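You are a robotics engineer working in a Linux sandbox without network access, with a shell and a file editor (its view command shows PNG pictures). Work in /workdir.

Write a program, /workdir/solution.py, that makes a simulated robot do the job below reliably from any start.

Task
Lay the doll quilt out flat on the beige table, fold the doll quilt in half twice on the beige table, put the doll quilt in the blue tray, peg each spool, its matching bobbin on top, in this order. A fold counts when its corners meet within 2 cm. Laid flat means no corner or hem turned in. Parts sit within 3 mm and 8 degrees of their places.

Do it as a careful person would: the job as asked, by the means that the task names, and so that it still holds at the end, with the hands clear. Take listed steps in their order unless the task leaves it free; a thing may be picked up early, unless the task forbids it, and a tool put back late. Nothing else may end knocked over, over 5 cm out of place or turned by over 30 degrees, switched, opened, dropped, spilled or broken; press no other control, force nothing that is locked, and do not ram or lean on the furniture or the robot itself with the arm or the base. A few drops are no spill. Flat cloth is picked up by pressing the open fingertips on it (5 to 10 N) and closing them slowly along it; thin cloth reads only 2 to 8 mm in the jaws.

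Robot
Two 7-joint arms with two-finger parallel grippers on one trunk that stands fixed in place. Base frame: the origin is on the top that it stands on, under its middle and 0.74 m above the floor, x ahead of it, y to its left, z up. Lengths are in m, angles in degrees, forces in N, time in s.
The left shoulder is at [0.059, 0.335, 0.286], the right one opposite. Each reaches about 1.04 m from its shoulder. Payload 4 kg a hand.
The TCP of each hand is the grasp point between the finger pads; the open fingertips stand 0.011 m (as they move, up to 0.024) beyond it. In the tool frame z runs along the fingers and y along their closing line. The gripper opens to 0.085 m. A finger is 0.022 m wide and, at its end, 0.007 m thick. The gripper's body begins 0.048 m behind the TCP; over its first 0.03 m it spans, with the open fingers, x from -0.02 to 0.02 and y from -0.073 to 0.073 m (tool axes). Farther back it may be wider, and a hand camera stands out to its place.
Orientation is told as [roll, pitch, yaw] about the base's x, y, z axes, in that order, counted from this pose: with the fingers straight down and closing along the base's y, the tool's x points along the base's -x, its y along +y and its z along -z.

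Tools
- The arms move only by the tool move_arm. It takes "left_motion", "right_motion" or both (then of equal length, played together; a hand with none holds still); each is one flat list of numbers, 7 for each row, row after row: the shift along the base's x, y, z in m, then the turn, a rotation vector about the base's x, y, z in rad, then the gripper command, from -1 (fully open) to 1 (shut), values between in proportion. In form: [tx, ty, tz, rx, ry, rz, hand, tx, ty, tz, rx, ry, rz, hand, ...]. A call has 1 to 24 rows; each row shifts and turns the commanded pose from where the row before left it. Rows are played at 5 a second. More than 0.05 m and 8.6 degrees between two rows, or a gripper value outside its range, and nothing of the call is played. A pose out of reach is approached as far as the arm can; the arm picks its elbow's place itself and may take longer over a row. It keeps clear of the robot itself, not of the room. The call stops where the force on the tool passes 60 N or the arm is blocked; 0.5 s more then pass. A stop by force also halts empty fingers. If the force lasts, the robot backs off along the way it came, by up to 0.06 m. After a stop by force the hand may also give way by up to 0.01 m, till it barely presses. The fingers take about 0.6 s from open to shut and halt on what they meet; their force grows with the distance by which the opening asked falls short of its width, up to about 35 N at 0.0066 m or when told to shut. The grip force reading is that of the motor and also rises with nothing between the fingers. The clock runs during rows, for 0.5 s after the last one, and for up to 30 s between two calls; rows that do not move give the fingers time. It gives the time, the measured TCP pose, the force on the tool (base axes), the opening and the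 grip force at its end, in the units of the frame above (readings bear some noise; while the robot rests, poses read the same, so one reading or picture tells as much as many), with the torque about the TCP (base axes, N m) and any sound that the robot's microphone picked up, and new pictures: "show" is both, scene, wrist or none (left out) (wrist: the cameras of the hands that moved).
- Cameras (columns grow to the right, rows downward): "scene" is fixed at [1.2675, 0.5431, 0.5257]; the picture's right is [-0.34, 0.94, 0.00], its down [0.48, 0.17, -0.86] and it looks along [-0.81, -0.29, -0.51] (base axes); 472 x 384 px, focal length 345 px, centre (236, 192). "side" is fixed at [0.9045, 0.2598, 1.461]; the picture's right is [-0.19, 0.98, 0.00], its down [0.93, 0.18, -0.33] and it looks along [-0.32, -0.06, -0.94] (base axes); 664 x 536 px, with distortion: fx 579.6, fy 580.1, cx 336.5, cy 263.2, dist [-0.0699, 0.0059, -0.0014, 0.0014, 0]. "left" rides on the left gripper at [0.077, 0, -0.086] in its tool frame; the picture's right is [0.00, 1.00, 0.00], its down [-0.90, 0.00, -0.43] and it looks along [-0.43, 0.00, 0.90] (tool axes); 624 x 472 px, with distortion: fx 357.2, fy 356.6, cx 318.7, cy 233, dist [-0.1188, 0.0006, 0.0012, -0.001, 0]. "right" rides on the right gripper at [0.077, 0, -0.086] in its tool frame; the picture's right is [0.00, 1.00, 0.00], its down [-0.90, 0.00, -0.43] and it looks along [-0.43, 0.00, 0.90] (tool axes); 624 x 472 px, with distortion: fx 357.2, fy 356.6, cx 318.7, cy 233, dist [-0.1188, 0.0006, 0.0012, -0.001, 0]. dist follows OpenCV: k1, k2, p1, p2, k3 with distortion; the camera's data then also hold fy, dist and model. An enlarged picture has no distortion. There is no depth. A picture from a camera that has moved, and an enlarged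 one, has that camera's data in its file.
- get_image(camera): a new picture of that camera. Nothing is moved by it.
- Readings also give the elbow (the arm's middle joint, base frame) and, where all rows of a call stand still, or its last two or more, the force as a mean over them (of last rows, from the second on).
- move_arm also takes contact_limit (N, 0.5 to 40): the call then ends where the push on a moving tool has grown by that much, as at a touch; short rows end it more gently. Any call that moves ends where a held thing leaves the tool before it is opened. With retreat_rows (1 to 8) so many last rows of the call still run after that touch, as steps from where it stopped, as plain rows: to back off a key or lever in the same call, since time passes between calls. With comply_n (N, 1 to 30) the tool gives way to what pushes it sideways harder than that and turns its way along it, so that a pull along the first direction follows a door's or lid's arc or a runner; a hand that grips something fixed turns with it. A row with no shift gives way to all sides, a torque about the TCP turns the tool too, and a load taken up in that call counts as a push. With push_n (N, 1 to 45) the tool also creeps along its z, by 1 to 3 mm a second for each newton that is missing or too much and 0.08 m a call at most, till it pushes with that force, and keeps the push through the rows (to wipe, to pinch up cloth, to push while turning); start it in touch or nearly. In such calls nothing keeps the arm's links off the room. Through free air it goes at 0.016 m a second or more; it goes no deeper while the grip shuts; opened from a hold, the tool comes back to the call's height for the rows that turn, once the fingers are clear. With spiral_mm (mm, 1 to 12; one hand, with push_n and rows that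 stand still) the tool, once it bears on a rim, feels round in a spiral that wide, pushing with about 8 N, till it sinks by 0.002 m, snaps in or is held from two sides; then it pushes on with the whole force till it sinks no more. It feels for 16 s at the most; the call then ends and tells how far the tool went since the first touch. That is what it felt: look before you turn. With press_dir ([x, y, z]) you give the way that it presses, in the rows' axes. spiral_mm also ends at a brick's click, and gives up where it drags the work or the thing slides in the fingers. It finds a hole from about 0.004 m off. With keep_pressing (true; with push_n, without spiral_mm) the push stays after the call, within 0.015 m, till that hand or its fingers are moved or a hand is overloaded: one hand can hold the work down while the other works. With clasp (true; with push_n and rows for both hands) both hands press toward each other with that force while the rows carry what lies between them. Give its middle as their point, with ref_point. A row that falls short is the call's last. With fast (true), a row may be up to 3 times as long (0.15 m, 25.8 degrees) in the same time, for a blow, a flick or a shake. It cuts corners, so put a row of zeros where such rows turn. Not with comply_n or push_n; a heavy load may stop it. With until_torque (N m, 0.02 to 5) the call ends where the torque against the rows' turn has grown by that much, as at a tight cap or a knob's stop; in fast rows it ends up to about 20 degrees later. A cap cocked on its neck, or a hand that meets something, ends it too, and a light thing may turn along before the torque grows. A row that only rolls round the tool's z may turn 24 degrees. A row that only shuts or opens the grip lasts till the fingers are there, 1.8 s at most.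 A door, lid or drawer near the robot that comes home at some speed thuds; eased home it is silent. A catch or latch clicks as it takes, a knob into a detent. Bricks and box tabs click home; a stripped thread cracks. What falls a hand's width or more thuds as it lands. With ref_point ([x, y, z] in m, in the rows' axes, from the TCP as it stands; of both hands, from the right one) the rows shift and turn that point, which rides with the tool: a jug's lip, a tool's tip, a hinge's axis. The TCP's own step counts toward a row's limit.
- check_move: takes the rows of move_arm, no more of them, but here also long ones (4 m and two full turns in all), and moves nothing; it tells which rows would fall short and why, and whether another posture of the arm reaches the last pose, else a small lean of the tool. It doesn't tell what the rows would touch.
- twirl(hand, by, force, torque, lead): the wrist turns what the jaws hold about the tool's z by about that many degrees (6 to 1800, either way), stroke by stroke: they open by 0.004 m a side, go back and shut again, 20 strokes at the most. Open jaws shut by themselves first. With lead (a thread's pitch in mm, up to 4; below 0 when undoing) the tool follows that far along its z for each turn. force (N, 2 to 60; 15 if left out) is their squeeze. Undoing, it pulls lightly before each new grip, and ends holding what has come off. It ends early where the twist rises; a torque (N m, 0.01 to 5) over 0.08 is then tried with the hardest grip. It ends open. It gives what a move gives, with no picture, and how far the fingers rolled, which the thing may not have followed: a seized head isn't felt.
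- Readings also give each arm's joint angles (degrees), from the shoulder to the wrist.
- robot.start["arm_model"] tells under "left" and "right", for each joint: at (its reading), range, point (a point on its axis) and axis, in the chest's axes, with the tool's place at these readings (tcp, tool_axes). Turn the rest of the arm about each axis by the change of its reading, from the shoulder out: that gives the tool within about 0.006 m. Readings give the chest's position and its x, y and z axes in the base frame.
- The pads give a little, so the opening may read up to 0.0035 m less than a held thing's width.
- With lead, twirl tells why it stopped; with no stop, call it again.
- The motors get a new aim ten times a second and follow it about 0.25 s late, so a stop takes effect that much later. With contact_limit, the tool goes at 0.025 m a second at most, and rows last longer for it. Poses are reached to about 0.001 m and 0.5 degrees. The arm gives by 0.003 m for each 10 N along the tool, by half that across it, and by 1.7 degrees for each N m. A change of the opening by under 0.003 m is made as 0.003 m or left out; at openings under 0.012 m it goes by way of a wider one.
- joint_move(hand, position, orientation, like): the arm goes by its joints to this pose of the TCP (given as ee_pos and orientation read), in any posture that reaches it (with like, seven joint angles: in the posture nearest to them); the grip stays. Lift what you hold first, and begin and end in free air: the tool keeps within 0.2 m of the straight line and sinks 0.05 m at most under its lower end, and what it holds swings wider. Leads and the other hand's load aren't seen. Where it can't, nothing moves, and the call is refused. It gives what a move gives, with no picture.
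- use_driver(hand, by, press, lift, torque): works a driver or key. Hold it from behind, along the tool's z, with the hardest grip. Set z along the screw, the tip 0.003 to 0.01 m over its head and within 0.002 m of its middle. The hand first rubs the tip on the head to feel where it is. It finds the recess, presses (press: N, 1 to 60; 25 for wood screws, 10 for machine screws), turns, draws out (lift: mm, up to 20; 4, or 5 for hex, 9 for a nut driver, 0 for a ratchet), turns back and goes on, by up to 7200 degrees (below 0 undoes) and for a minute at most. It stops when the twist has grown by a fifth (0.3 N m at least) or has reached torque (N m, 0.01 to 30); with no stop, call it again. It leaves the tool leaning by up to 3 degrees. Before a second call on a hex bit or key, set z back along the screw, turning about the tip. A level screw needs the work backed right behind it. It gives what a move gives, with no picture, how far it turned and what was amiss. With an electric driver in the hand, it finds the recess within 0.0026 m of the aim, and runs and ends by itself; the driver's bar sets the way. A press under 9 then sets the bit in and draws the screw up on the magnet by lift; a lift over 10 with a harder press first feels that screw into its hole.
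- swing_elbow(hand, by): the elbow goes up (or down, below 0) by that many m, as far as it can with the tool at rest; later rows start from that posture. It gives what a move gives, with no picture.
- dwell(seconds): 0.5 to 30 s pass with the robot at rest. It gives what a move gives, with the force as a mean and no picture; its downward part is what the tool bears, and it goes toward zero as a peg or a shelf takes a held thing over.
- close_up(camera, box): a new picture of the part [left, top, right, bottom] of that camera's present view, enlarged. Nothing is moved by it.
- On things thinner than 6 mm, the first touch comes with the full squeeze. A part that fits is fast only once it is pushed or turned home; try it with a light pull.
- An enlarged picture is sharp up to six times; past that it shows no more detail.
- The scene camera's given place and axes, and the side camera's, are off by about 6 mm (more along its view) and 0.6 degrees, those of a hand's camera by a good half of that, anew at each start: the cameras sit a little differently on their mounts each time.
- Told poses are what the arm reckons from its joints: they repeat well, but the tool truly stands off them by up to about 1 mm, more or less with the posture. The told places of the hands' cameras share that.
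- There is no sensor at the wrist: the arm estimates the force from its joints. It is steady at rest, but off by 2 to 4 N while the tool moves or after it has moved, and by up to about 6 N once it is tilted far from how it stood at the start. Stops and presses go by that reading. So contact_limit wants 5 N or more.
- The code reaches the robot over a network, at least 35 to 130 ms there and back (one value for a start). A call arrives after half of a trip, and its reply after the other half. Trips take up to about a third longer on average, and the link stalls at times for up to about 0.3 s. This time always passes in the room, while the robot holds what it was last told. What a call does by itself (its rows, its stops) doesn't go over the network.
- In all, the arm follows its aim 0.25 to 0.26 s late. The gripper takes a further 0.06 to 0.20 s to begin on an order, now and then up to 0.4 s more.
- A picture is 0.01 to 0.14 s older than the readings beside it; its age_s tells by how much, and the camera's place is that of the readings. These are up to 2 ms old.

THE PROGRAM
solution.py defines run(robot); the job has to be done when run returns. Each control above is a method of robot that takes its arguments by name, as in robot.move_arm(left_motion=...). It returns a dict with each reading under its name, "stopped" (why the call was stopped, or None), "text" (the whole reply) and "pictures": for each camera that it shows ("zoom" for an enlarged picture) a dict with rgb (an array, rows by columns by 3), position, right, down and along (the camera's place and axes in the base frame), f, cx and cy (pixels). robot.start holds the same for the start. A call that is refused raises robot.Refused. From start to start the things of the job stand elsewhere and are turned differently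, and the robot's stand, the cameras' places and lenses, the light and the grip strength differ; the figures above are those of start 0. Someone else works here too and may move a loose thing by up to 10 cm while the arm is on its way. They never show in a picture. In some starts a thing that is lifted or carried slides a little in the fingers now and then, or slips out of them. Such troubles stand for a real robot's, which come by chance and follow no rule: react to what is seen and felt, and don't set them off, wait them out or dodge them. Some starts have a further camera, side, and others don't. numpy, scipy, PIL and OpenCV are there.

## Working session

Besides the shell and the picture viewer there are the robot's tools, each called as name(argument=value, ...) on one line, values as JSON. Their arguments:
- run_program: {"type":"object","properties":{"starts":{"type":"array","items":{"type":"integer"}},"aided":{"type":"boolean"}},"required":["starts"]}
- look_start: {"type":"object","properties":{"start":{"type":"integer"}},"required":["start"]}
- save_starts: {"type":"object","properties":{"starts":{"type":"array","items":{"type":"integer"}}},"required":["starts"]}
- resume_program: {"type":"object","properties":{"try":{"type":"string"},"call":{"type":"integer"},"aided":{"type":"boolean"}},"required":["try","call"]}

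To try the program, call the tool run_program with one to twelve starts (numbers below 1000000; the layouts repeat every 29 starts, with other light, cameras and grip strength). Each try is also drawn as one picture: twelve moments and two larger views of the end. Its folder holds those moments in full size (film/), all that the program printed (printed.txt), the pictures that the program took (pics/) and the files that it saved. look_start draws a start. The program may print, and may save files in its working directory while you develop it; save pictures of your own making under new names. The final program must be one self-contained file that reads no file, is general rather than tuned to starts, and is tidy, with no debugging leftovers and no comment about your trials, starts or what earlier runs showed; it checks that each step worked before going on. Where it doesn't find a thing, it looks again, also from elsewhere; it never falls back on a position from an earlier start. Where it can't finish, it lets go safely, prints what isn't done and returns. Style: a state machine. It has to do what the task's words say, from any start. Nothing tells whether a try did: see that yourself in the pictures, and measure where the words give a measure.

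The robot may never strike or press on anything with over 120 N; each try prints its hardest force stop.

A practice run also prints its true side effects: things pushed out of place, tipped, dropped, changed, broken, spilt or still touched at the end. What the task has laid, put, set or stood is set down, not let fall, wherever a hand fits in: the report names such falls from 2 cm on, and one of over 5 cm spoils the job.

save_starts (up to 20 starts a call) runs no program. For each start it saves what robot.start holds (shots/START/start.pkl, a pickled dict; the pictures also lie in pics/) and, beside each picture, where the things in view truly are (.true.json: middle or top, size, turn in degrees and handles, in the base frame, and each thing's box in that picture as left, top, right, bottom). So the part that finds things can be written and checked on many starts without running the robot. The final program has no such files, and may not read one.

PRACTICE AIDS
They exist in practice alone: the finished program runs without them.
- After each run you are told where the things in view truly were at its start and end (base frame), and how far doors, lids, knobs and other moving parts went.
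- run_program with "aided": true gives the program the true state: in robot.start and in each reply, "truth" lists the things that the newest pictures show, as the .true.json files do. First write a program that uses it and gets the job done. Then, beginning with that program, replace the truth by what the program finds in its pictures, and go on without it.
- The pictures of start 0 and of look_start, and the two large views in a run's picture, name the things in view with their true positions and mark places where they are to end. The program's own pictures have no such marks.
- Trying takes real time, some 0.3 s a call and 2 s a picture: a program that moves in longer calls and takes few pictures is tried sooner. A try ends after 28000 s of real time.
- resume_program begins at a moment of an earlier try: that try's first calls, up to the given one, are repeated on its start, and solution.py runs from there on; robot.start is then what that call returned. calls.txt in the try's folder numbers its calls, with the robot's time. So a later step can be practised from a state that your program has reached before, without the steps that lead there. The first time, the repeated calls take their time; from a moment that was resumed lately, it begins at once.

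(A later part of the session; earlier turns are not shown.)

```bash
cd /workdir; mkdir -p dev view; cat > dev/summ.py <<'E'
import json,glob,pickle,numpy as np
for s in range(32):
    d=pickle.load(open(f'shots/{s}/start.pkl','rb'))
    T={}
    for f in glob.glob(f'shots/{s}/pics/*.true.json'):
        for t in json.load(open(f))['things']: T[t['name']]=t
    print('==',s,{c:(p['rgb'].shape[:2],round(p['f'])) for c,p in d['pictures'].items()},d['pictures']['scene']['position'],d['left_ee_pos'],d['right_ee_pos'],d['chest position'])
    for n,t in T.items():
        print('   ',n,{k:v for k,v in t.items() if k not in('name','box','corners')})
E
python3 dev/summ.py | cut -c1-260 | head -200
```

```text
== 0 {'scene': ((384, 472), 345), 'right': ((472, 624), 357), 'left': ((472, 624), 357), 'side': ((536, 664), 580)} [1.2675 0.5431 0.5257] [0.4548, 0.5577, 0.2797] [0.4988, -0.3355, 0.2438] [-0.0004, -0.0001, 0.2859]
    doll quilt {'centre': [0.53, 0.477, 0.019], 'top_z': 0.066, 'own_corners': [[0.569, 0.499, 0.003], [0.582, 0.421, 0.001], [0.423, 0.541, 0.001], [0.497, 0.623, 0.001]], 'lies_open': 0.26}
    beige table {'top': [0.172, 0.082, 0.0], 'size': [1.42, 0.8], 'yaw': 45.0}
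    basket {'top': [0.26, -0.167, 0.004], 'size': [0.239, 0.239], 'yaw': 35.0}
    peg stand {'centre': [0.693, 0.369, 0.042], 'size': [0.14, 0.07, 0.083], 'yaw': 70.0, 'tilt': 0, 'foot_top_z': [0.0, 0.083]}
    teal quilting spool {'centre': [0.627, 0.167, 0.022], 'size': [0.028, 0.027, 0.044], 'yaw': -77.0, 'tilt': 0, 'foot_top_z': [0.0, 0.044]}
    teal bobbin {'centre': [0.885, 0.338, 0.006], 'size': [0.02, 0.019, 0.012], 'yaw': -5.0, 'tilt': 0, 'foot_top_z': [0.0, 0.012]}
    orange quilting spool {'centre': [0.774, 0.284, 0.03], 'size': [0.028, 0.027, 0.044], 'yaw': 47.0, 'tilt': 0, 'foot_top_z': [0.008, 0.052]}
    orange bobbin {'centre': [0.785, 0.217, 0.014], 'size': [0.02, 0.019, 0.012], 'yaw': 47.0, 'tilt': 0, 'foot_top_z': [0.008, 0.02]}
    blue tray {'centre': [0.26, -0.167, 0.02], 'size': [0.245, 0.245, 0.04], 'yaw': 35.0, 'tilt': 0, 'foot_top_z': [0.0, 0.04]}
== 1 {'scene': ((384, 472), 352), 'right': ((472, 624), 357), 'left': ((472, 624), 357), 'side': ((536, 664), 492)} [ 1.3391 -0.1174  0.571 ] [0.4599, 0.618, 0.3071] [0.4987, -0.3342, 0.2444] [-0.0002, 0.0002, 0.2858]
    doll quilt {'centre': [0.49, 0.496, 0.022], 'top_z': 0.073, 'own_corners': [[0.538, 0.517, 0.001], [0.542, 0.433, 0.001], [0.38, 0.54, 0.001], [0.505, 0.637, 0.002]], 'lies_open': 0.27}
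    beige table {'top': [0.172, 0.082, 0.0], 'size': [1.42, 0.8], 'yaw': 45.0}
    basket {'top': [0.22, -0.191, 0.004], 'size': [0.239, 0.239], 'yaw': 35.0}
    peg stand {'centre': [0.665, 0.346, 0.042], 'size': [0.14, 0.07, 0.083], 'yaw': 39.0, 'tilt': 0, 'foot_top_z': [0.0, 0.083]}
    teal quilting spool {'centre': [0.917, 0.311, 0.022], 'size': [0.028, 0.027, 0.044], 'yaw': 156.0, 'tilt': 0, 'foot_top_z': [0.0, 0.044]}
    teal bobbin {'centre': [0.698, 0.194, 0.014], 'size': [0.02, 0.019, 0.012], 'yaw': 106.0, 'tilt': 0, 'foot_top_z': [0.008, 0.02]}
    orange quilting spool {'centre': [0.767, 0.275, 0.03], 'size': [0.028, 0.027, 0.044], 'yaw': 52.0, 'tilt': 0, 'foot_top_z': [0.008, 0.052]}
    orange bobbin {'centre': [0.783, 0.209, 0.014], 'size': [0.02, 0.019, 0.012], 'yaw': 52.0, 'tilt': 0, 'foot_top_z': [0.008, 0.02]}
    blue tray {'centre': [0.22, -0.191, 0.02], 'size': [0.245, 0.245, 0.04], 'yaw': 35.0, 'tilt': 0, 'foot_top_z': [0.0, 0.04]}
== 2 {'scene': ((384, 472), 433), 'right': ((472, 624), 357), 'left': ((472, 624), 357), 'side': ((536, 664), 455)} [0.9459 0.9071 0.5199] [0.4303, 0.5805, 0.3442] [0.4992, -0.335, 0.2444] [-0.0002, 0.0004, 0.2856]
    doll quilt {'centre': [0.535, 0.447, 0.016], 'top_z': 0.054, 'own_corners': [[0.569, 0.455, 0.006], [0.591, 0.393, 0.001], [0.407, 0.473, 0.008], [0.51, 0.605, 0.002]], 'lies_open': 0.31}
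    beige table {'top': [0.172, 0.082, 0.0], 'size': [1.42, 0.8], 'yaw': 45.0}
    basket {'top': [0.236, -0.164, 0.004], 'size': [0.239, 0.239], 'yaw': 22.0}
    peg stand {'centre': [0.696, 0.374, 0.042], 'size': [0.14, 0.07, 0.083], 'yaw': 57.0, 'tilt': 0, 'foot_top_z': [0.0, 0.083]}
    teal quilting spool {'centre': [0.895, 0.327, 0.022], 'size': [0.028, 0.027, 0.044], 'yaw': -23.0, 'tilt': 0, 'foot_top_z': [0.0, 0.044]}
    teal bobbin {'centre': [0.633, 0.239, 0.006], 'size': [0.02, 0.019, 0.012], 'yaw': -6.0, 'tilt': 0, 'foot_top_z': [0.0, 0.012]}
    orange quilting spool {'centre': [0.782, 0.276, 0.03], 'size': [0.028, 0.027, 0.044], 'yaw': 39.0, 'tilt': 0, 'foot_top_z': [0.008, 0.052]}
    orange bobbin {'centre': [0.784, 0.207, 0.014], 'size': [0.02, 0.019, 0.012], 'yaw': 39.0, 'tilt': 0, 'foot_top_z': [0.008, 0.02]}
    blue tray {'centre': [0.236, -0.164, 0.02], 'size': [0.245, 0.245, 0.04], 'yaw': 22.0, 'tilt': 0, 'foot_top_z': [0.0, 0.04]}
== 3 {'scene': ((384, 472), 458), 'right': ((472, 624), 357), 'left': ((472, 624), 357), 'side': ((536, 664), 564)} [1.0066 0.8758 0.493 ] [0.4497, 0.5043, 0.3022] [0.4989, -0.3348, 0.2443] [-0.0001, 0.0003, 0.2858]
    doll quilt {'centre': [0.556, 0.447, 0.018], 'top_z': 0.067, 'own_corners': [[0.602, 0.45, 0.001], [0.617, 0.371, 0.001], [0.421, 0.398, 0.001], [0.503, 0.602, 0.001]], 'lies_open': 0.33}
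    beige table {'top': [0.172, 0.082, 0.0], 'size': [1.42, 0.8], 'yaw': 45.0}
    basket {'top': [0.268, -0.142, 0.004], 'size': [0.239, 0.239], 'yaw': 47.0}
    peg stand {'centre': [0.683, 0.322, 0.042], 'size': [0.14, 0.07, 0.083], 'yaw': 47.0, 'tilt': 0, 'foot_top_z': [0.0, 0.083]}
    teal quilting spool {'centre': [0.73, 0.183, 0.03], 'size': [0.028, 0.027, 0.044], 'yaw': 53.0, 'tilt': 0, 'foot_top_z': [0.008, 0.052]}
    teal bobbin {'centre': [0.792, 0.423, 0.006], 'size': [0.02, 0.019, 0.012], 'yaw': -108.0, 'tilt': 0, 'foot_top_z': [0.0, 0.012]}
    orange quilting spool {'centre': [0.779, 0.28, 0.03], 'size': [0.028, 0.027, 0.044], 'yaw': 44.0, 'tilt': 0, 'foot_top_z': [0.008, 0.052]}
    orange bobbin {'centre': [0.786, 0.212, 0.014], 'size': [0.02, 0.019, 0.012], 'yaw': 44.0, 'tilt': 0, 'foot_top_z': [0.008, 0.02]}
    blue tray {'centre': [0.268, -0.142, 0.02], 'size': [0.245, 0.245, 0.04], 'yaw': 47.0, 'tilt': 0, 'foot_top_z': [0.0, 0.04]}
== 4 {'scene': ((384, 472), 466), 'right': ((472, 624), 357), 'left': ((472, 624), 357), 'side': ((536, 664), 459)} [0.9625 0.8836 0.5401] [0.4461, 0.4802, 0.3335] [0.4989, -0.3351, 0.2448] [-0.0005, 0.0005, 0.2859]
    doll quilt {'centre': [0.54, 0.442, 0.02], 'top_z': 0.069, 'own_corners': [[0.581, 0.455, 0.001], [0.582, 0.329, 0.001], [0.417, 0.462, 0.004], [0.532, 0.6, 0.001]], 'lies_open': 0.31}
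    beige table {'top': [0.172, 0.082, 0.0], 'size': [1.42, 0.8], 'yaw': 45.0}
    basket {'top': [0.224, -0.158, 0.004], 'size': [0.239, 0.239], 'yaw': 43.0}
    peg stand {'centre': [0.658, 0.334, 0.042], 'size': [0.14, 0.07, 0.083], 'yaw': 38.0, 'tilt': 0, 'foot_top_z': [0.0, 0.083]}
    teal quilting spool {'centre': [0.842, 0.289, 0.03], 'size': [0.028, 0.027, 0.044], 'yaw': -169.0, 'tilt': 0, 'foot_top_z': [0.008, 0.052]}
    teal bobbin {'centre': [0.632, 0.051, 0.006], 'size': [0.02, 0.019, 0.012], 'yaw': 83.0, 'tilt': 0, 'foot_top_z': [0.0, 0.012]}
    orange quilting spool {'centre': [0.773, 0.288, 0.03], 'size': [0.028, 0.027, 0.044], 'yaw': 44.0, 'tilt': 0, 'foot_top_z': [0.008, 0.052]}
    orange bobbin {'centre': [0.781, 0.22, 0.014], 'size': [0.02, 0.019, 0.012], 'yaw': 44.0, 'tilt': 0, 'foot_top_z': [0.008, 0.02]}
    blue tray {'centre': [0.224, -0.158, 0.02], 'size': [0.245, 0.245, 0.04], 'yaw': 43.0, 'tilt': 0, 'foot_top_z': [0.0, 0.04]}
== 5 {'scene': ((384, 472), 377), 'right': ((472, 624), 357), 'left': ((472, 624), 357), 'side': ((536, 664), 505)} [1.1982 0.6542 0.534 ] [0.5015, 0.5656, 0.2689] [0.4987, -0.3352, 0.2435] [-0.0002, 0.0004, 0.2859]
    doll quilt {'centre': [0.518, 0.475, 0.017], 'top_z': 0.059, 'own_corners': [[0.559, 0.481, 0.001], [0.547, 0.397, 0.001], [0.402, 0.548, 0.001], [0.576, 0.619, 0.002]], 'lies_open': 0.29}
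    beige table {'top': [0.172, 0.082, 0.0], 'size': [1.42, 0.8], 'yaw': 45.0}
    basket {'top': [0.269, -0.157, 0.004], 'size': [0.239, 0.239], 'yaw': 45.0}
    peg stand {'centre': [0.685, 0.319, 0.042], 'size': [0.14, 0.07, 0.083], 'yaw': 40.0, 'tilt': 0, 'foot_top_z': [0.0, 0.083]}
    teal quilting spool {'centre': [0.717, 0.188, 0.03], 'size': [0.028, 0.027, 0.044], 'yaw': 56.0, 'tilt': 0, 'foot_top_z': [0.008, 0.052]}
    teal bobbin {'centre': [0.655, 0.472, 0.006], 'size': [0.02, 0.019, 0.012], 'yaw': 141.0, 'tilt': 0, 'foot_top_z': [0.0, 0.012]}
    orange quilting spool {'centre': [0.776, 0.282, 0.03], 'size': [0.028, 0.027, 0.044], 'yaw': 45.0, 'tilt': 0, 'foot_top_z': [0.008, 0.052]}
    orange bobbin {'centre': [0.784, 0.214, 0.014], 'size': [0.02, 0.019, 0.012], 'yaw': 45.0, 'tilt': 0, 'foot_top_z': [0.008, 0.02]}
    blue tray {'centre': [0.269, -0.157, 0.02], 'size': [0.245, 0.245, 0.04], 'yaw': 45.0, 'tilt': 0, 'foot_top_z': [0.0, 0.04]}
== 6 {'scene': ((384, 472), 339), 'right': ((472, 624), 357), 'left': ((472, 624), 357), 'side': ((536, 664), 430)} [1.3634 0.3742 0.4538] [0.4216, 0.4398, 0.2623] [0.4993, -0.3348, 0.2444] [0.0, 0.0003, 0.2859]
    doll quilt {'centre': [0.589, 0.515, 0.021], 'top_z': 0.073, 'own_corners': [[0.622, 0.528, 0.001], [0.616, 0.432, 0.001], [0.449, 0.504, 0.001], [0.593, 0.672, 0.001]], 'lies_open': 0.3}
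    beige table {'top': [0.172, 0.082, 0.0], 'size': [1.42, 0.8], 'yaw': 45.0}
    basket {'top': [0.228, -0.183, 0.004], 'size': [0.239, 0.239], 'yaw': 59.0}
    peg stand {'centre': [0.653, 0.353, 0.042], 'size': [0.14, 0.07, 0.083], 'yaw': 42.0, 'tilt': 0, 'foot_top_z': [0.0, 0.083]}
    teal quilting spool {'centre': [0.755, 0.406, 0.022], 'size': [0.028, 0.027, 0.044], 'yaw': -101.0, 'tilt': 0, 'foot_top_z': [0.0, 0.044]}
    teal bobbin {'centre': [0.497, 0.252, 0.006], 'size': [0.02, 0.019, 0.012], 'yaw': 105.0, 'tilt': 0, 'foot_top_z': [0.0, 0.012]}
    orange quilting spool {'centre': [0.779, 0.289, 0.03], 'size': [0.028, 0.027, 0.044], 'yaw': 45.0, 'tilt': 0, 'foot_top_z': [0.008, 0.052]}
    orange bobbin {'centre': [0.787, 0.221, 0.014], 'size': [0.02, 0.019, 0.012], 'yaw': 45.0, 'tilt': 0, 'foot_top_z': [0.008, 0.02]}
    blue tray {'centre': [0.228, -0.183, 0.02], 'size': [0.245, 0.245, 0.04], 'yaw': 59.0, 'tilt': 0, 'foot_top_z': [0.0, 0.04]}
== 7 {'scene': ((384, 472), 334), 'right': ((472, 624), 357), 'left': ((472, 624), 357), 'side': ((536, 664), 605)} [1.3797 0.1858 0.5106] [0.386, 0.4956, 0.3276] [0.4996, -0.3345, 0.2442] [-0.0001, 0.0004, 0.2857]
    doll quilt {'centre': [0.512, 0.44, 0.022], 'top_z': 0.072, 'own_corners': [[0.539, 0.43, 0.005], [0.549, 0.35, 0.001], [0.412, 0.477, 0.001], [0.537, 0.59, 0.001]], 'lies_open': 0.28}
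    beige table {'top': [0.172, 0.082, 0.0], 'size': [1.42, 0.8], 'yaw': 45.0}
    basket {'top': [0.238, -0.106, 0.004], 'size': [0.239, 0.239], 'yaw': 60.0}
    peg stand {'centre': [0.673, 0.329, 0.042], 'size': [0.14, 0.07, 0.083], 'yaw': 56.0, 'tilt': 0, 'foot_top_z': [0.0, 0.083]}
    teal quilting spool {'centre': [0.821, 0.175, 0.022], 'size': [0.028, 0.027, 0.044], 'yaw': -26.0, 'tilt': 0, 'foot_top_z': [0.0, 0.044]}
    teal bobbin {'centre': [0.678, 0.473, 0.006], 'size': [0.02, 0.019, 0.012], 'yaw': -171.0, 'tilt': 0, 'foot_top_z': [0.0, 0.012]}
    orange quilting spool {'centre': [0.779, 0.289, 0.03], 'size': [0.028, 0.027, 0.044], 'yaw': 45.0, 'tilt': 0, 'foot_top_z': [0.008, 0.052]}
    orange bobbin {'centre': [0.787, 0.221, 0.014], 'size': [0.02, 0.019, 0.012], 'yaw': 45.0, 'tilt': 0, 'foot_top_z': [0.008, 0.02]}
    blue tray {'centre': [0.238, -0.106, 0.02], 'size': [0.245, 0.245, 0.04], 'yaw': 60.0, 'tilt': 0, 'foot_top_z': [0.0, 0.04]}
== 8 {'scene': ((384, 472), 435), 'right': ((472, 624), 357), 'left': ((472, 624), 357), 'side': ((536, 664), 570)} [ 1.1467 -0.5219  0.5693] [0.4432, 0.5073, 0.3465] [0.4993, -0.3345, 0.2444] [-0.0001, 0.0003, 0.2858]
    doll quilt {'centre': [0.585, 0.492, 0.021], 'top_z': 0.072, 'own_corners': [[0.631, 0.51, 0.001], [0.637, 0.38, 0.005], [0.462, 0.483, 0.001], [0.531, 0.645, 0.002]], 'lies_open': 0.29}
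    beige table {'top': [0.172, 0.082, 0.0], 'size': [1.42, 0.8], 'yaw': 45.0}
    basket {'top': [0.227, -0.147, 0.004], 'size': [0.239, 0.239], 'yaw': 41.0}
    peg stand {'centre': [0.653, 0.343, 0.042], 'size': [0.14, 0.07, 0.083], 'yaw': 30.0, 'tilt': 0, 'foot_top_z': [0.0, 0.083]}
    teal quilting spool {'centre': [0.733, 0.193, 0.03], 'size': [0.028, 0.027, 0.044], 'yaw': -8.0, 'tilt': 0, 'foot_top_z': [0.008, 0.052]}
    teal bobbin {'centre': [0.64, 0.072, 0.006], 'size': [0.02, 0.019, 0.012], 'yaw': 116.0, 'tilt': 0, 'foot_top_z': [0.0, 0.012]}
    orange quilting spool {'centre': [0.778, 0.298, 0.03], 'size': [0.028, 0.027, 0.044], 'yaw': 45.0, 'tilt': 0, 'foot_top_z': [0.008, 0.052]}
    orange bobbin {'centre': [0.787, 0.23, 0.014], 'size': [0.02, 0.019, 0.012], 'yaw': 45.0, 'tilt': 0, 'foot_top_z': [0.008, 0.02]}
    blue tray {'centre': [0.227, -0.147, 0.02], 'size': [0.245, 0.245, 0.04], 'yaw': 41.0, 'tilt': 0, 'foot_top_z': [0.0, 0.04]}
== 9 {'scene': ((384, 472), 350), 'right': ((472, 624), 357), 'left': ((472, 624), 357), 'side': ((536, 664), 495)} [ 1.397  -0.0552  0.4368] [0.3969, 0.4578, 0.3099] [0.4989, -0.3355, 0.2449] [-0.0005, 0.0003, 0.2857]
    doll quilt {'centre': [0.567, 0.51, 0.017], 'top_z': 0.058, 'own_corners': [[0.605, 0.537, 0.001], [0.624, 0.43, 0.001], [0.422, 0.529, 0.001], [0.551, 0.659, 0.002]], 'lies_open': 0.27}
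    beige table {'top': [0.172, 0.082, 0.0], 'size': [1.42, 0.8], 'yaw': 45.0}
    basket {'top': [0.211, -0.131, 0.004], 'size': [0.239, 0.239], 'yaw': 77.0}
    peg stand {'centre': [0.634, 0.337, 0.042], 'size': [0.14, 0.07, 0.083], 'yaw': 59.0, 'tilt': 0, 'foot_top_z': [0.0, 0.083]}
    teal quilting spool {'centre': [0.751, 0.199, 0.03], 'size': [0.028, 0.027, 0.044], 'yaw': 72.0, 'tilt': 0, 'foot_top_z': [0.008, 0.052]}
    teal bobbin {'centre': [0.732, 0.279, 0.014], 'size': [0.02, 0.019, 0.012], 'yaw': 52.0, 'tilt': 0, 'foot_top_z': [0.008, 0.02]}
    orange quilting spool {'centre': [0.778, 0.296, 0.03], 'size': [0.028, 0.027, 0.044], 'yaw': 48.0, 'tilt': 0, 'foot_top_z': [0.008, 0.052]}
    orange bobbin {'centre': [0.79, 0.229, 0.014], 'size': [0.02, 0.019, 0.012], 'yaw': 48.0, 'tilt': 0, 'foot_top_z': [0.008, 0.02]}
    blue tray {'centre': [0.211, -0.131, 0.02], 'size': [0.245, 0.245, 0.04], 'yaw': 77.0, 'tilt': 0, 'foot_top_z': [0.0, 0.04]}
== 10 {'scene': ((384, 472), 334), 'right': ((472, 624), 357), 'left': ((472, 624), 357), 'side': ((536, 664), 409)} [1.3838 0.3189 0.4112] [0.4316, 0.6051, 0.2877] [0.499, -0.3348, 0.2881] [-0.0002, 0.0003, 0.2857]
    doll quilt {'centre': [0.511, 0.469, 0.02], 'top_z': 0.062, 'own_corners': [[0.557, 0.476, 0.001], [0.53, 0.386, 0.001], [0.4, 0.525, 0.001], [0.517, 0.623, 0.002]], 'lies_open': 0.26}
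    beige table {'top': [0.172, 0.082, 0.0], 'size': [1.42, 0.8], 'yaw': 45.0}
    basket {'top': [0.199, -0.154, 0.004], 'size': [0.239, 0.239], 'yaw': 40.0}
    peg stand {'centre': [0.635, 0.337, 0.042], 'size': [0.14, 0.07, 0.083], 'yaw': 38.0, 'tilt': 0, 'foot_top_z': [0.0, 0.083]}
    teal quilting spool {'centre': [0.738, 0.18, 0.03], 'size': [0.028, 0.027, 0.044], 'yaw': 142.0, 'tilt': 0, 'foot_top_z': [0.008, 0.052]}
    teal bobbin {'centre': [0.718, 0.247, 0.014], 'size': [0.02, 0.019, 0.012], 'yaw': 46.0, 'tilt': 0, 'foot_top_z': [0.008, 0.02]}
    orange quilting spool {'centre': [0.774, 0.284, 0.03], 'size': [0.028, 0.027, 0.044], 'yaw': 40.0, 'tilt': 0, 'foot_top_z': [0.008, 0.052]}
    orange bobbin {'centre': [0.777, 0.215, 0.014], 'size': [0.02, 0.019, 0.012], 'yaw': 40.0, 'tilt': 0, 'foot_top_z': [0.008, 0.02]}
    blue tray {'centre': [0.199, -0.154, 0.02], 'size': [0.245, 0.245, 0.04], 'yaw': 40.0, 'tilt': 0, 'foot_top_z': [0.0, 0.04]}
== 11 {'scene': ((384, 472), 401), 'right': ((472, 624), 357), 'left': ((472, 624), 357), 'side': ((536, 664), 366)} [1.0939 0.7599 0.5737] [0.3569, 0.5156, 0.354] [0.499, -0.3348, 0.2443] [-0.0003, 0.0005, 0.2857]
    doll quilt {'centre': [0.497, 0.504, 0.02], 'top_z': 0.072, 'own_corners': [[0.552, 0.491, 0.001], [0.49, 0.424, 0.001], [0.424, 0.609, 0.001], [0.573, 0.637, 0.003]], 'lies_open': 0.29}
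    beige table {'top': [0.172, 0.082, 0.0], 'size': [1.42, 0.8], 'yaw': 45.0}
    basket {'top': [0.238, -0.13, 0.004], 'size': [0.239, 0.239], 'yaw': 66.0}
    peg stand {'centre': [0.672, 0.348, 0.042], 'size': [0.14, 0.07, 0.083], 'yaw': 30.0, 'tilt': 0, 'foot_top_z': [0.0, 0.083]}
    teal quilting spool {'centre': [0.513, 0.243, 0.022], 'size': [0.028, 0.027, 0.044], 'yaw': -133.0, 'tilt': 0, 'foot_top_z': [0.0, 0.044]}
    teal bobbin {'centre': [0.888, 0.345, 0.006], 'size': [0.02, 0.019, 0.012], 'yaw': 36.0, 'tilt': 0, 'foot_top_z': [0.0, 0.012]}
    orange quilting spool {'centre': [0.779, 0.289, 0.03], 'size': [0.028, 0.027, 0.044], 'yaw': 45.0, 'tilt': 0, 'foot_top_z': [0.008, 0.052]}
    orange bobbin {'centre': [0.787, 0.221, 0.014], 'size': [0.02, 0.019, 0.012], 'yaw': 45.0, 'tilt': 0, 'foot_top_z': [0.008, 0.02]}
    blue tray {'centre': [0.238, -0.13, 0.02], 'size': [0.245, 0.245, 0.04], 'yaw': 66.0, 'tilt': 0, 'foot_top_z': [0.0, 0.04]}
== 12 {'scene': ((384, 472), 332), 'right': ((472, 624), 357), 'left': ((472, 624), 357), 'side': ((536, 664), 463)} [1.3007 0.4341 0.5591] [0.3632, 0.5564, 0.3558] [0.499, -0.3349, 0.2447] [-0.0002, 0.0003, 0.2859]
    doll quilt {'centre': [0.541, 0.455, 0.018], 'top_z': 0.064, 'own_corners': [[0.588, 0.464, 0.001], [0.579, 0.374, 0.001], [0.405, 0.494, 0.001], [0.566, 0.604, 0.001]], 'lies_open': 0.26}
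    beige table {'top': [0.172, 0.082, 0.0], 'size': [1.42, 0.8], 'yaw': 45.0}
    basket {'top': [0.211, -0.12, 0.004], 'size': [0.239, 0.239], 'yaw': 29.0}
    peg stand {'centre': [0.692, 0.341, 0.042], 'size': [0.14, 0.07, 0.083], 'yaw': 56.0, 'tilt': 0, 'foot_top_z': [0.0, 0.083]}
    teal quilting spool {'centre': [0.718, 0.194, 0.03], 'size': [0.028, 0.027, 0.044], 'yaw': -154.0, 'tilt': 0, 'foot_top_z': [0.008, 0.052]}
    teal bobbin {'centre': [0.899, 0.252, 0.006], 'size': [0.02, 0.019, 0.012], 'yaw': -33.0, 'tilt': 0, 'foot_top_z': [0.0, 0.012]}
    orange quilting spool {'centre': [0.779, 0.289, 0.03], 'size': [0.028, 0.027, 0.044], 'yaw': 45.0, 'tilt': 0, 'foot_top_z': [0.008, 0.052]}
    orange bobbin {'centre': [0.787, 0.221, 0.014], 'size': [0.02, 0.019, 0.012], 'yaw': 45.0, 'tilt': 0, 'foot_top_z': [0.008, 0.02]}
    blue tray {'centre': [0.211, -0.12, 0.02], 'size': [0.245, 0.245, 0.04], 'yaw': 29.0, 'tilt': 0, 'foot_top_z': [0.0, 0.04]}
== 13 {'scene': ((384, 472), 487), 'right': ((472, 624), 357), 'left': ((472, 624), 357), 'side': ((536, 664), 414)} [ 1.6907 -0.1245  0.6501] [0.4021, 0.487, 0.2978] [0.4991, -0.3343, 0.2436] [-0.0002, 0.0004, 0.2861]
    doll quilt {'centre': [0.503, 0.514, 0.017], 'top_z': 0.062, 'own_corners': [[0.537, 0.526, 0.001], [0.531, 0.442, 0.001], [0.372, 0.6, 0.001], [0.54, 0.656, 0.001]], 'lies_open': 0.28}
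    beige table {'top': [0.172, 0.082, 0.0], 'size': [1.42, 0.8], 'yaw': 45.0}
    basket {'top': [0.206, -0.147, 0.004], 'size': [0.239, 0.239], 'yaw': 24.0}
    peg stand {'centre': [0.668, 0.347, 0.042], 'size': [0.14, 0.07, 0.083], 'yaw': 54.0, 'tilt': 0, 'foot_top_z': [0.0, 0.083]}
    teal quilting spool {'centre': [0.77, 0.444, 0.022], 'size': [0.028, 0.027, 0.044], 'yaw': -152.0, 'tilt': 0, 'foot_top_z': [0.0, 0.044]}
    teal bobbin {'centre': [0.769, 0.169, 0.014], 'size': [0.02, 0.019, 0.012], 'yaw': 176.0, 'tilt': 0, 'foot_top_z': [0.008, 0.02]}
    orange quilting spool {'centre': [0.779, 0.284, 0.03], 'size': [0.028, 0.027, 0.044], 'yaw': 45.0, 'tilt': 0, 'foot_top_z': [0.008, 0.052]}
    orange bobbin {'centre': [0.787, 0.217, 0.014], 'size': [0.02, 0.019, 0.012], 'yaw': 45.0, 'tilt': 0, 'foot_top_z': [0.008, 0.02]}
    blue tray {'centre': [0.206, -0.147, 0.02], 'size': [0.245, 0.245, 0.04], 'yaw': 24.0, 'tilt': 0, 'foot_top_z': [0.0, 0.04]}
== 14 {'scene': ((384, 472), 334), 'right': ((472, 624), 357), 'left': ((472, 624), 357), 'side': ((536, 664), 502)} [1.3521 0.3076 0.54  ] [0.4739, 0.5787, 0.2799] [0.499, -0.3352, 0.2448] [-0.0003, 0.0003, 0.2857]
    doll quilt {'centre': [0.559, 0.443, 0.014], 'top_z': 0.051, 'own_corners': [[0.596, 0.449, 0.005], [0.581, 0.383, 0.0], [0.456, 0.534, 0.002], [0.597, 0.6, 0.002]], 'lies_open': 0.33}
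    beige table {'top': [0.172, 0.082, 0.0], 'size': [1.42, 0.8], 'yaw': 45.0}
    basket {'top': [0.21, -0.179, 0.004], 'size': [0.239, 0.239], 'yaw': 38.0}
    peg stand {'centre': [0.679, 0.375, 0.042], 'size': [0.14, 0.07, 0.083], 'yaw': 44.0, 'tilt': 0, 'foot_top_z': [0.0, 0.083]}
    teal quilting spool {'centre': [0.794, 0.43, 0.022], 'size': [0.028, 0.027, 0.044], 'yaw': -116.0, 'tilt': 0, 'foot_top_z': [0.0, 0.044]}
    teal bobbin {'centre': [0.518, 0.189, 0.006], 'size': [0.02, 0.019, 0.012], 'yaw': 177.0, 'tilt': 0, 'foot_top_z': [0.0, 0.012]}
    orange quilting spool {'centre': [0.782, 0.286, 0.03], 'size': [0.028, 0.027, 0.044], 'yaw': 41.0, 'tilt': 0, 'foot_top_z': [0.008, 0.052]}
    orange bobbin {'centre': [0.786, 0.218, 0.014], 'size': [0.02, 0.019, 0.012], 'yaw': 41.0, 'tilt': 0, 'foot_top_z': [0.008, 0.02]}
    blue tray {'centre': [0.21, -0.179, 0.02], 'size': [0.245, 0.245, 0.04], 'yaw': 38.0, 'tilt': 0, 'foot_top_z': [0.0, 0.04]}
== 15 {'scene': ((384, 472), 462), 'right': ((472, 624), 357), 'left': ((472, 624), 357), 'side': ((536, 664), 437)} [1.0567 0.8284 0.4889] [0.4178, 0.4671, 0.3539] [0.4994, -0.3342, 0.2446] [-0.0002, 0.0002, 0.286]
    doll quilt {'centre': [0.578, 0.502, 0.02], 'top_z': 0.067, 'own_corners': [[0.608, 0.521, 0.002], [0.643, 0.465, 0.001], [0.44, 0.515, 0.001], [0.516, 0.639, 0.001]], 'lies_open': 0.25}
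    beige table {'top': [0.172, 0.082, 0.0], 'size': [1.42, 0.8], 'yaw': 45.0}
    basket {'top': [0.184, -0.154, 0.004], 'size': [0.239, 0.239], 'yaw': 44.0}
    peg stand {'centre': [0.693, 0.372, 0.042], 'size': [0.14, 0.07, 0.083], 'yaw': 47.0, 'tilt': 0, 'foot_top_z': [0.0, 0.083]}
    teal quilting spool {'centre': [0.735, 0.264, 0.03], 'size': [0.028, 0.027, 0.044], 'yaw': -43.0, 'tilt': 0, 'foot_top_z': [0.008, 0.052]}
    teal bobbin {'centre': [0.672, 0.091, 0.006], 'size': [0.02, 0.019, 0.012], 'yaw': -157.0, 'tilt': 0, 'foot_top_z': [0.0, 0.012]}
    orange quilting spool {'centre': [0.789, 0.29, 0.03], 'size': [0.028, 0.027, 0.044], 'yaw': 49.0, 'tilt': 0, 'foot_top_z': [0.008, 0.052]}
    orange bobbin {'centre': [0.802, 0.223, 0.014], 'size': [0.02, 0.019, 0.012], 'yaw': 49.0, 'tilt': 0, 'foot_top_z': [0.008, 0.02]}
    blue tray {'centre': [0.184, -0.154, 0.02], 'size': [0.245, 0.245, 0.04], 'yaw': 44.0, 'tilt': 0, 'foot_top_z': [0.0, 0.04]}
== 16 {'scene': ((384, 472), 364), 'right': ((472, 624), 357), 'left': ((472, 624), 357), 'side': ((536, 664), 493)} [1.2067 0.6226 0.5506] [0.4455, 0.6061, 0.2631] [0.4991, -0.335, 0.2449] [-0.0003, 0.0003, 0.2859]
    doll quilt {'centre': [0.526, 0.501, 0.019], 'top_z': 0.066, 'own_corners': [[0.588, 0.483, 0.001], [0.531, 0.417, 0.001], [0.411, 0.535, 0.001], [0.577, 0.657, 0.002]], 'lies_open': 0.28}
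    beige table {'top': [0.172, 0.082, 0.0], 'size': [1.42, 0.8], 'yaw': 45.0}
    basket {'top': [0.217, -0.188, 0.004], 'size': [0.239, 0.239], 'yaw': 62.0}
    peg stand {'centre': [0.675, 0.341, 0.042], 'size': [0.14, 0.07, 0.083], 'yaw': 30.0, 'tilt': 0, 'foot_top_z': [0.0, 0.083]}
    teal quilting spool {'centre': [0.908, 0.259, 0.022], 'size': [0.028, 0.027, 0.044], 'yaw': -46.0, 'tilt': 0, 'foot_top_z': [0.0, 0.044]}
    teal bobbin {'centre': [0.707, 0.24, 0.014], 'size': [0.02, 0.019, 0.012], 'yaw': 112.0, 'tilt': 0, 'foot_top_z': [0.008, 0.02]}
    orange quilting spool {'centre': [0.779, 0.289, 0.03], 'size': [0.028, 0.027, 0.044], 'yaw': 45.0, 'tilt': 0, 'foot_top_z': [0.008, 0.052]}
    orange bobbin {'centre': [0.787, 0.221, 0.014], 'size': [0.02, 0.019, 0.012], 'yaw': 45.0, 'tilt': 0, 'foot_top_z': [0.008, 0.02]}
    blue tray {'centre': [0.217, -0.188, 0.02], 'size': [0.245, 0.245, 0.04], 'yaw': 62.0, 'tilt': 0, 'foot_top_z': [0.0, 0.04]}
== 17 {'scene': ((384, 472), 366), 'right': ((472, 624), 357), 'left': ((472, 624), 357), 'side': ((536, 664), 462)} [1.2758 0.622  0.362 ] [0.4716, 0.5288, 0.2488] [0.4985, -0.3342, 0.2446] [-0.0, 0.0001, 0.2859]
    doll quilt {'centre': [0.531, 0.441, 0.021], 'top_z': 0.063, 'own_corners': [[0.564, 0.469, 0.008], [0.583, 0.39, 0.001], [0.405, 0.432, 0.001], [0.477, 0.582, 0.002]], 'lies_open': 0.27}
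    beige table {'top': [0.172, 0.082, 0.0], 'size': [1.42, 0.8], 'yaw': 45.0}
    basket {'top': [0.28, -0.155, 0.004], 'size': [0.239, 0.239], 'yaw': 55.0}
    peg stand {'centre': [0.651, 0.338, 0.042], 'size': [0.14, 0.07, 0.083], 'yaw': 48.0, 'tilt': 0, 'foot_top_z': [0.0, 0.083]}
    teal quilting spool {'centre': [0.759, 0.405, 0.022], 'size': [0.028, 0.027, 0.044], 'yaw': 143.0, 'tilt': 0, 'foot_top_z': [0.0, 0.044]}
    teal bobbin {'centre': [0.883, 0.343, 0.006], 'size': [0.02, 0.019, 0.012], 'yaw': -127.0, 'tilt': 0, 'foot_top_z': [0.0, 0.012]}
    orange quilting spool {'centre': [0.779, 0.289, 0.03], 'size': [0.028, 0.027, 0.044], 'yaw': 45.0, 'tilt': 0, 'foot_top_z': [0.008, 0.052]}
    orange bobbin {'centre': [0.787, 0.221, 0.014], 'size': [0.02, 0.019, 0.012], 'yaw': 45.0, 'tilt': 0, 'foot_top_z': [0.008, 0.02]}
    blue tray {'centre': [0.28, -0.155, 0.02], 'size': [0.245, 0.245, 0.04], 'yaw': 55.0, 'tilt': 0, 'foot_top_z': [0.0, 0.04]}
== 18 {'scene': ((384, 472), 476), 'right': ((472, 624), 357), 'left': ((472, 624), 357), 'side': ((536, 664), 500)} [1.0043 0.8904 0.439 ] [0.4661, 0.5905, 0.2528] [0.4988, -0.3352, 0.2441] [-0.0002, 0.0004, 0.2856]
    doll quilt {'centre': [0.553, 0.446, 0.021], 'top_z': 0.069, 'own_corners': [[0.593, 0.469, 0.001], [0.584, 0.377, 0.001], [0.448, 0.509, 0.003], [0.599, 0.592, 0.002]], 'lies_open': 0.29}
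    beige table {'top': [0.172, 0.082, 0.0], 'size': [1.42, 0.8], 'yaw': 45.0}
    basket {'top': [0.236, -0.192, 0.004], 'size': [0.239, 0.239], 'yaw': 39.0}
    peg stand {'centre': [0.682, 0.361, 0.042], 'size': [0.14, 0.07, 0.083], 'yaw': 35.0, 'tilt': 0, 'foot_top_z': [0.0, 0.083]}
    teal quilting spool {'centre': [0.782, 0.363, 0.013], 'size': [0.028, 0.027, 0.044], 'yaw': -161.0, 'tilt': 90, 'foot_top_z': [-0.006, 0.032]}
    teal bobbin {'centre': [0.755, 0.162, 0.014], 'size': [0.02, 0.019, 0.012], 'yaw': -110.0, 'tilt': 0, 'foot_top_z': [0.008, 0.02]}
    orange quilting spool {'centre': [0.782, 0.283, 0.03], 'size': [0.028, 0.027, 0.044], 'yaw': 40.0, 'tilt': 0, 'foot_top_z': [0.008, 0.052]}
    orange bobbin {'centre': [0.784, 0.215, 0.014], 'size': [0.02, 0.019, 0.012], 'yaw': 40.0, 'tilt': 0, 'foot_top_z': [0.008, 0.02]}
    blue tray {'centre': [0.236, -0.192, 0.02], 'size': [0.245, 0.245, 0.04], 'yaw': 39.0, 'tilt': 0, 'foot_top_z': [0.0, 0.04]}
== 19 {'scene': ((384, 472), 475), 'right': ((472, 624), 357), 'left': ((472, 624), 357), 'side': ((536, 664), 509)} [0.985  0.9225 0.3799] [0.4838, 0.5521, 0.3075] [0.4988, -0.3352, 0.2442] [-0.0003, 0.0001, 0.2857]
    doll quilt {'centre': [0.564, 0.483, 0.022], 'top_z': 0.068, 'own_corners': [[0.585, 0.515, 0.008], [0.611, 0.437, 0.001], [0.432, 0.476, 0.001], [0.515, 0.624, 0.002]], 'lies_open': 0.28}
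    beige table {'top': [0.172, 0.082, 0.0], 'size': [1.42, 0.8], 'yaw': 45.0}
    basket {'top': [0.238, -0.158, 0.004], 'size': [0.239, 0.239], 'yaw': 69.0}
    peg stand {'centre': [0.709, 0.351, 0.042], 'size': [0.14, 0.07, 0.083], 'yaw': 44.0, 'tilt': 0, 'foot_top_z': [0.0, 0.083]}
    teal quilting spool {'centre': [0.756, 0.195, 0.03], 'size': [0.028, 0.027, 0.044], 'yaw': -47.0, 'tilt': 0, 'foot_top_z': [0.008, 0.052]}
    teal bobbin {'centre': [0.713, 0.258, 0.014], 'size': [0.02, 0.019, 0.012], 'yaw': 24.0, 'tilt': 0, 'foot_top_z': [0.008, 0.02]}
    orange quilting spool {'centre': [0.792, 0.298, 0.03], 'size': [0.028, 0.027, 0.044], 'yaw': 46.0, 'tilt': 0, 'foot_top_z': [0.008, 0.052]}
    orange bobbin {'centre': [0.802, 0.23, 0.014], 'size': [0.02, 0.019, 0.012], 'yaw': 46.0, 'tilt': 0, 'foot_top_z': [0.008, 0.02]}
    blue tray {'centre': [0.238, -0.158, 0.02], 'size': [0.245, 0.245, 0.04], 'yaw': 69.0, 'tilt': 0, 'foot_top_z': [0.0, 0.04]}Exception ignored on flushing sys.stdout:
BrokenPipeError: [Errno 32] Broken pipe
```

```bash
cd /workdir; cat > dev/mont.py <<'E'
import sys,cv2,numpy as np
def mont(ims,cols,w,h,labels=None):
    rows=(len(ims)+cols-1)//cols
    M=np.zeros((rows*h,cols*w,3),np.uint8)
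    for i,im in enumerate(ims):
        s=min(w/im.shape[1],h/im.shape[0])
        im=cv2.resize(im,None,fx=s,fy=s,interpolation=cv2.INTER_AREA if s<1 else cv2.INTER_CUBIC)[:h,:w].copy()
        if labels: cv2.putText(im,str(labels[i]),(3,16),0,0.55,(0,0,255),2)
        M[(i//cols)*h:(i//cols)*h+im.shape[0],(i%cols)*w:(i%cols)*w+im.shape[1]]=im
    return M
if __name__=='__main__':
    out,cols,w,h=sys.argv[1],int(sys.argv[2]),int(sys.argv[3]),int(sys.argv[4])
    fs=sys.argv[5:]
    cv2.imwrite(out,mont([cv2.imread(f) for f in fs],cols,w,h,[f.replace('shots/','').replace('/pics/',' ').replace('.png','')[-24:] for f in fs]))
E
python3 dev/mont.py view/a.png 4 472 384 $(for i in $(seq 0 15); do echo shots/$i/pics/000_scene.png; done)
python3 dev/mont.py view/b.png 4 472 384 $(for i in $(seq 16 31); do echo shots/$i/pics/000_scene.png; done)
```

```text
(no output)
```

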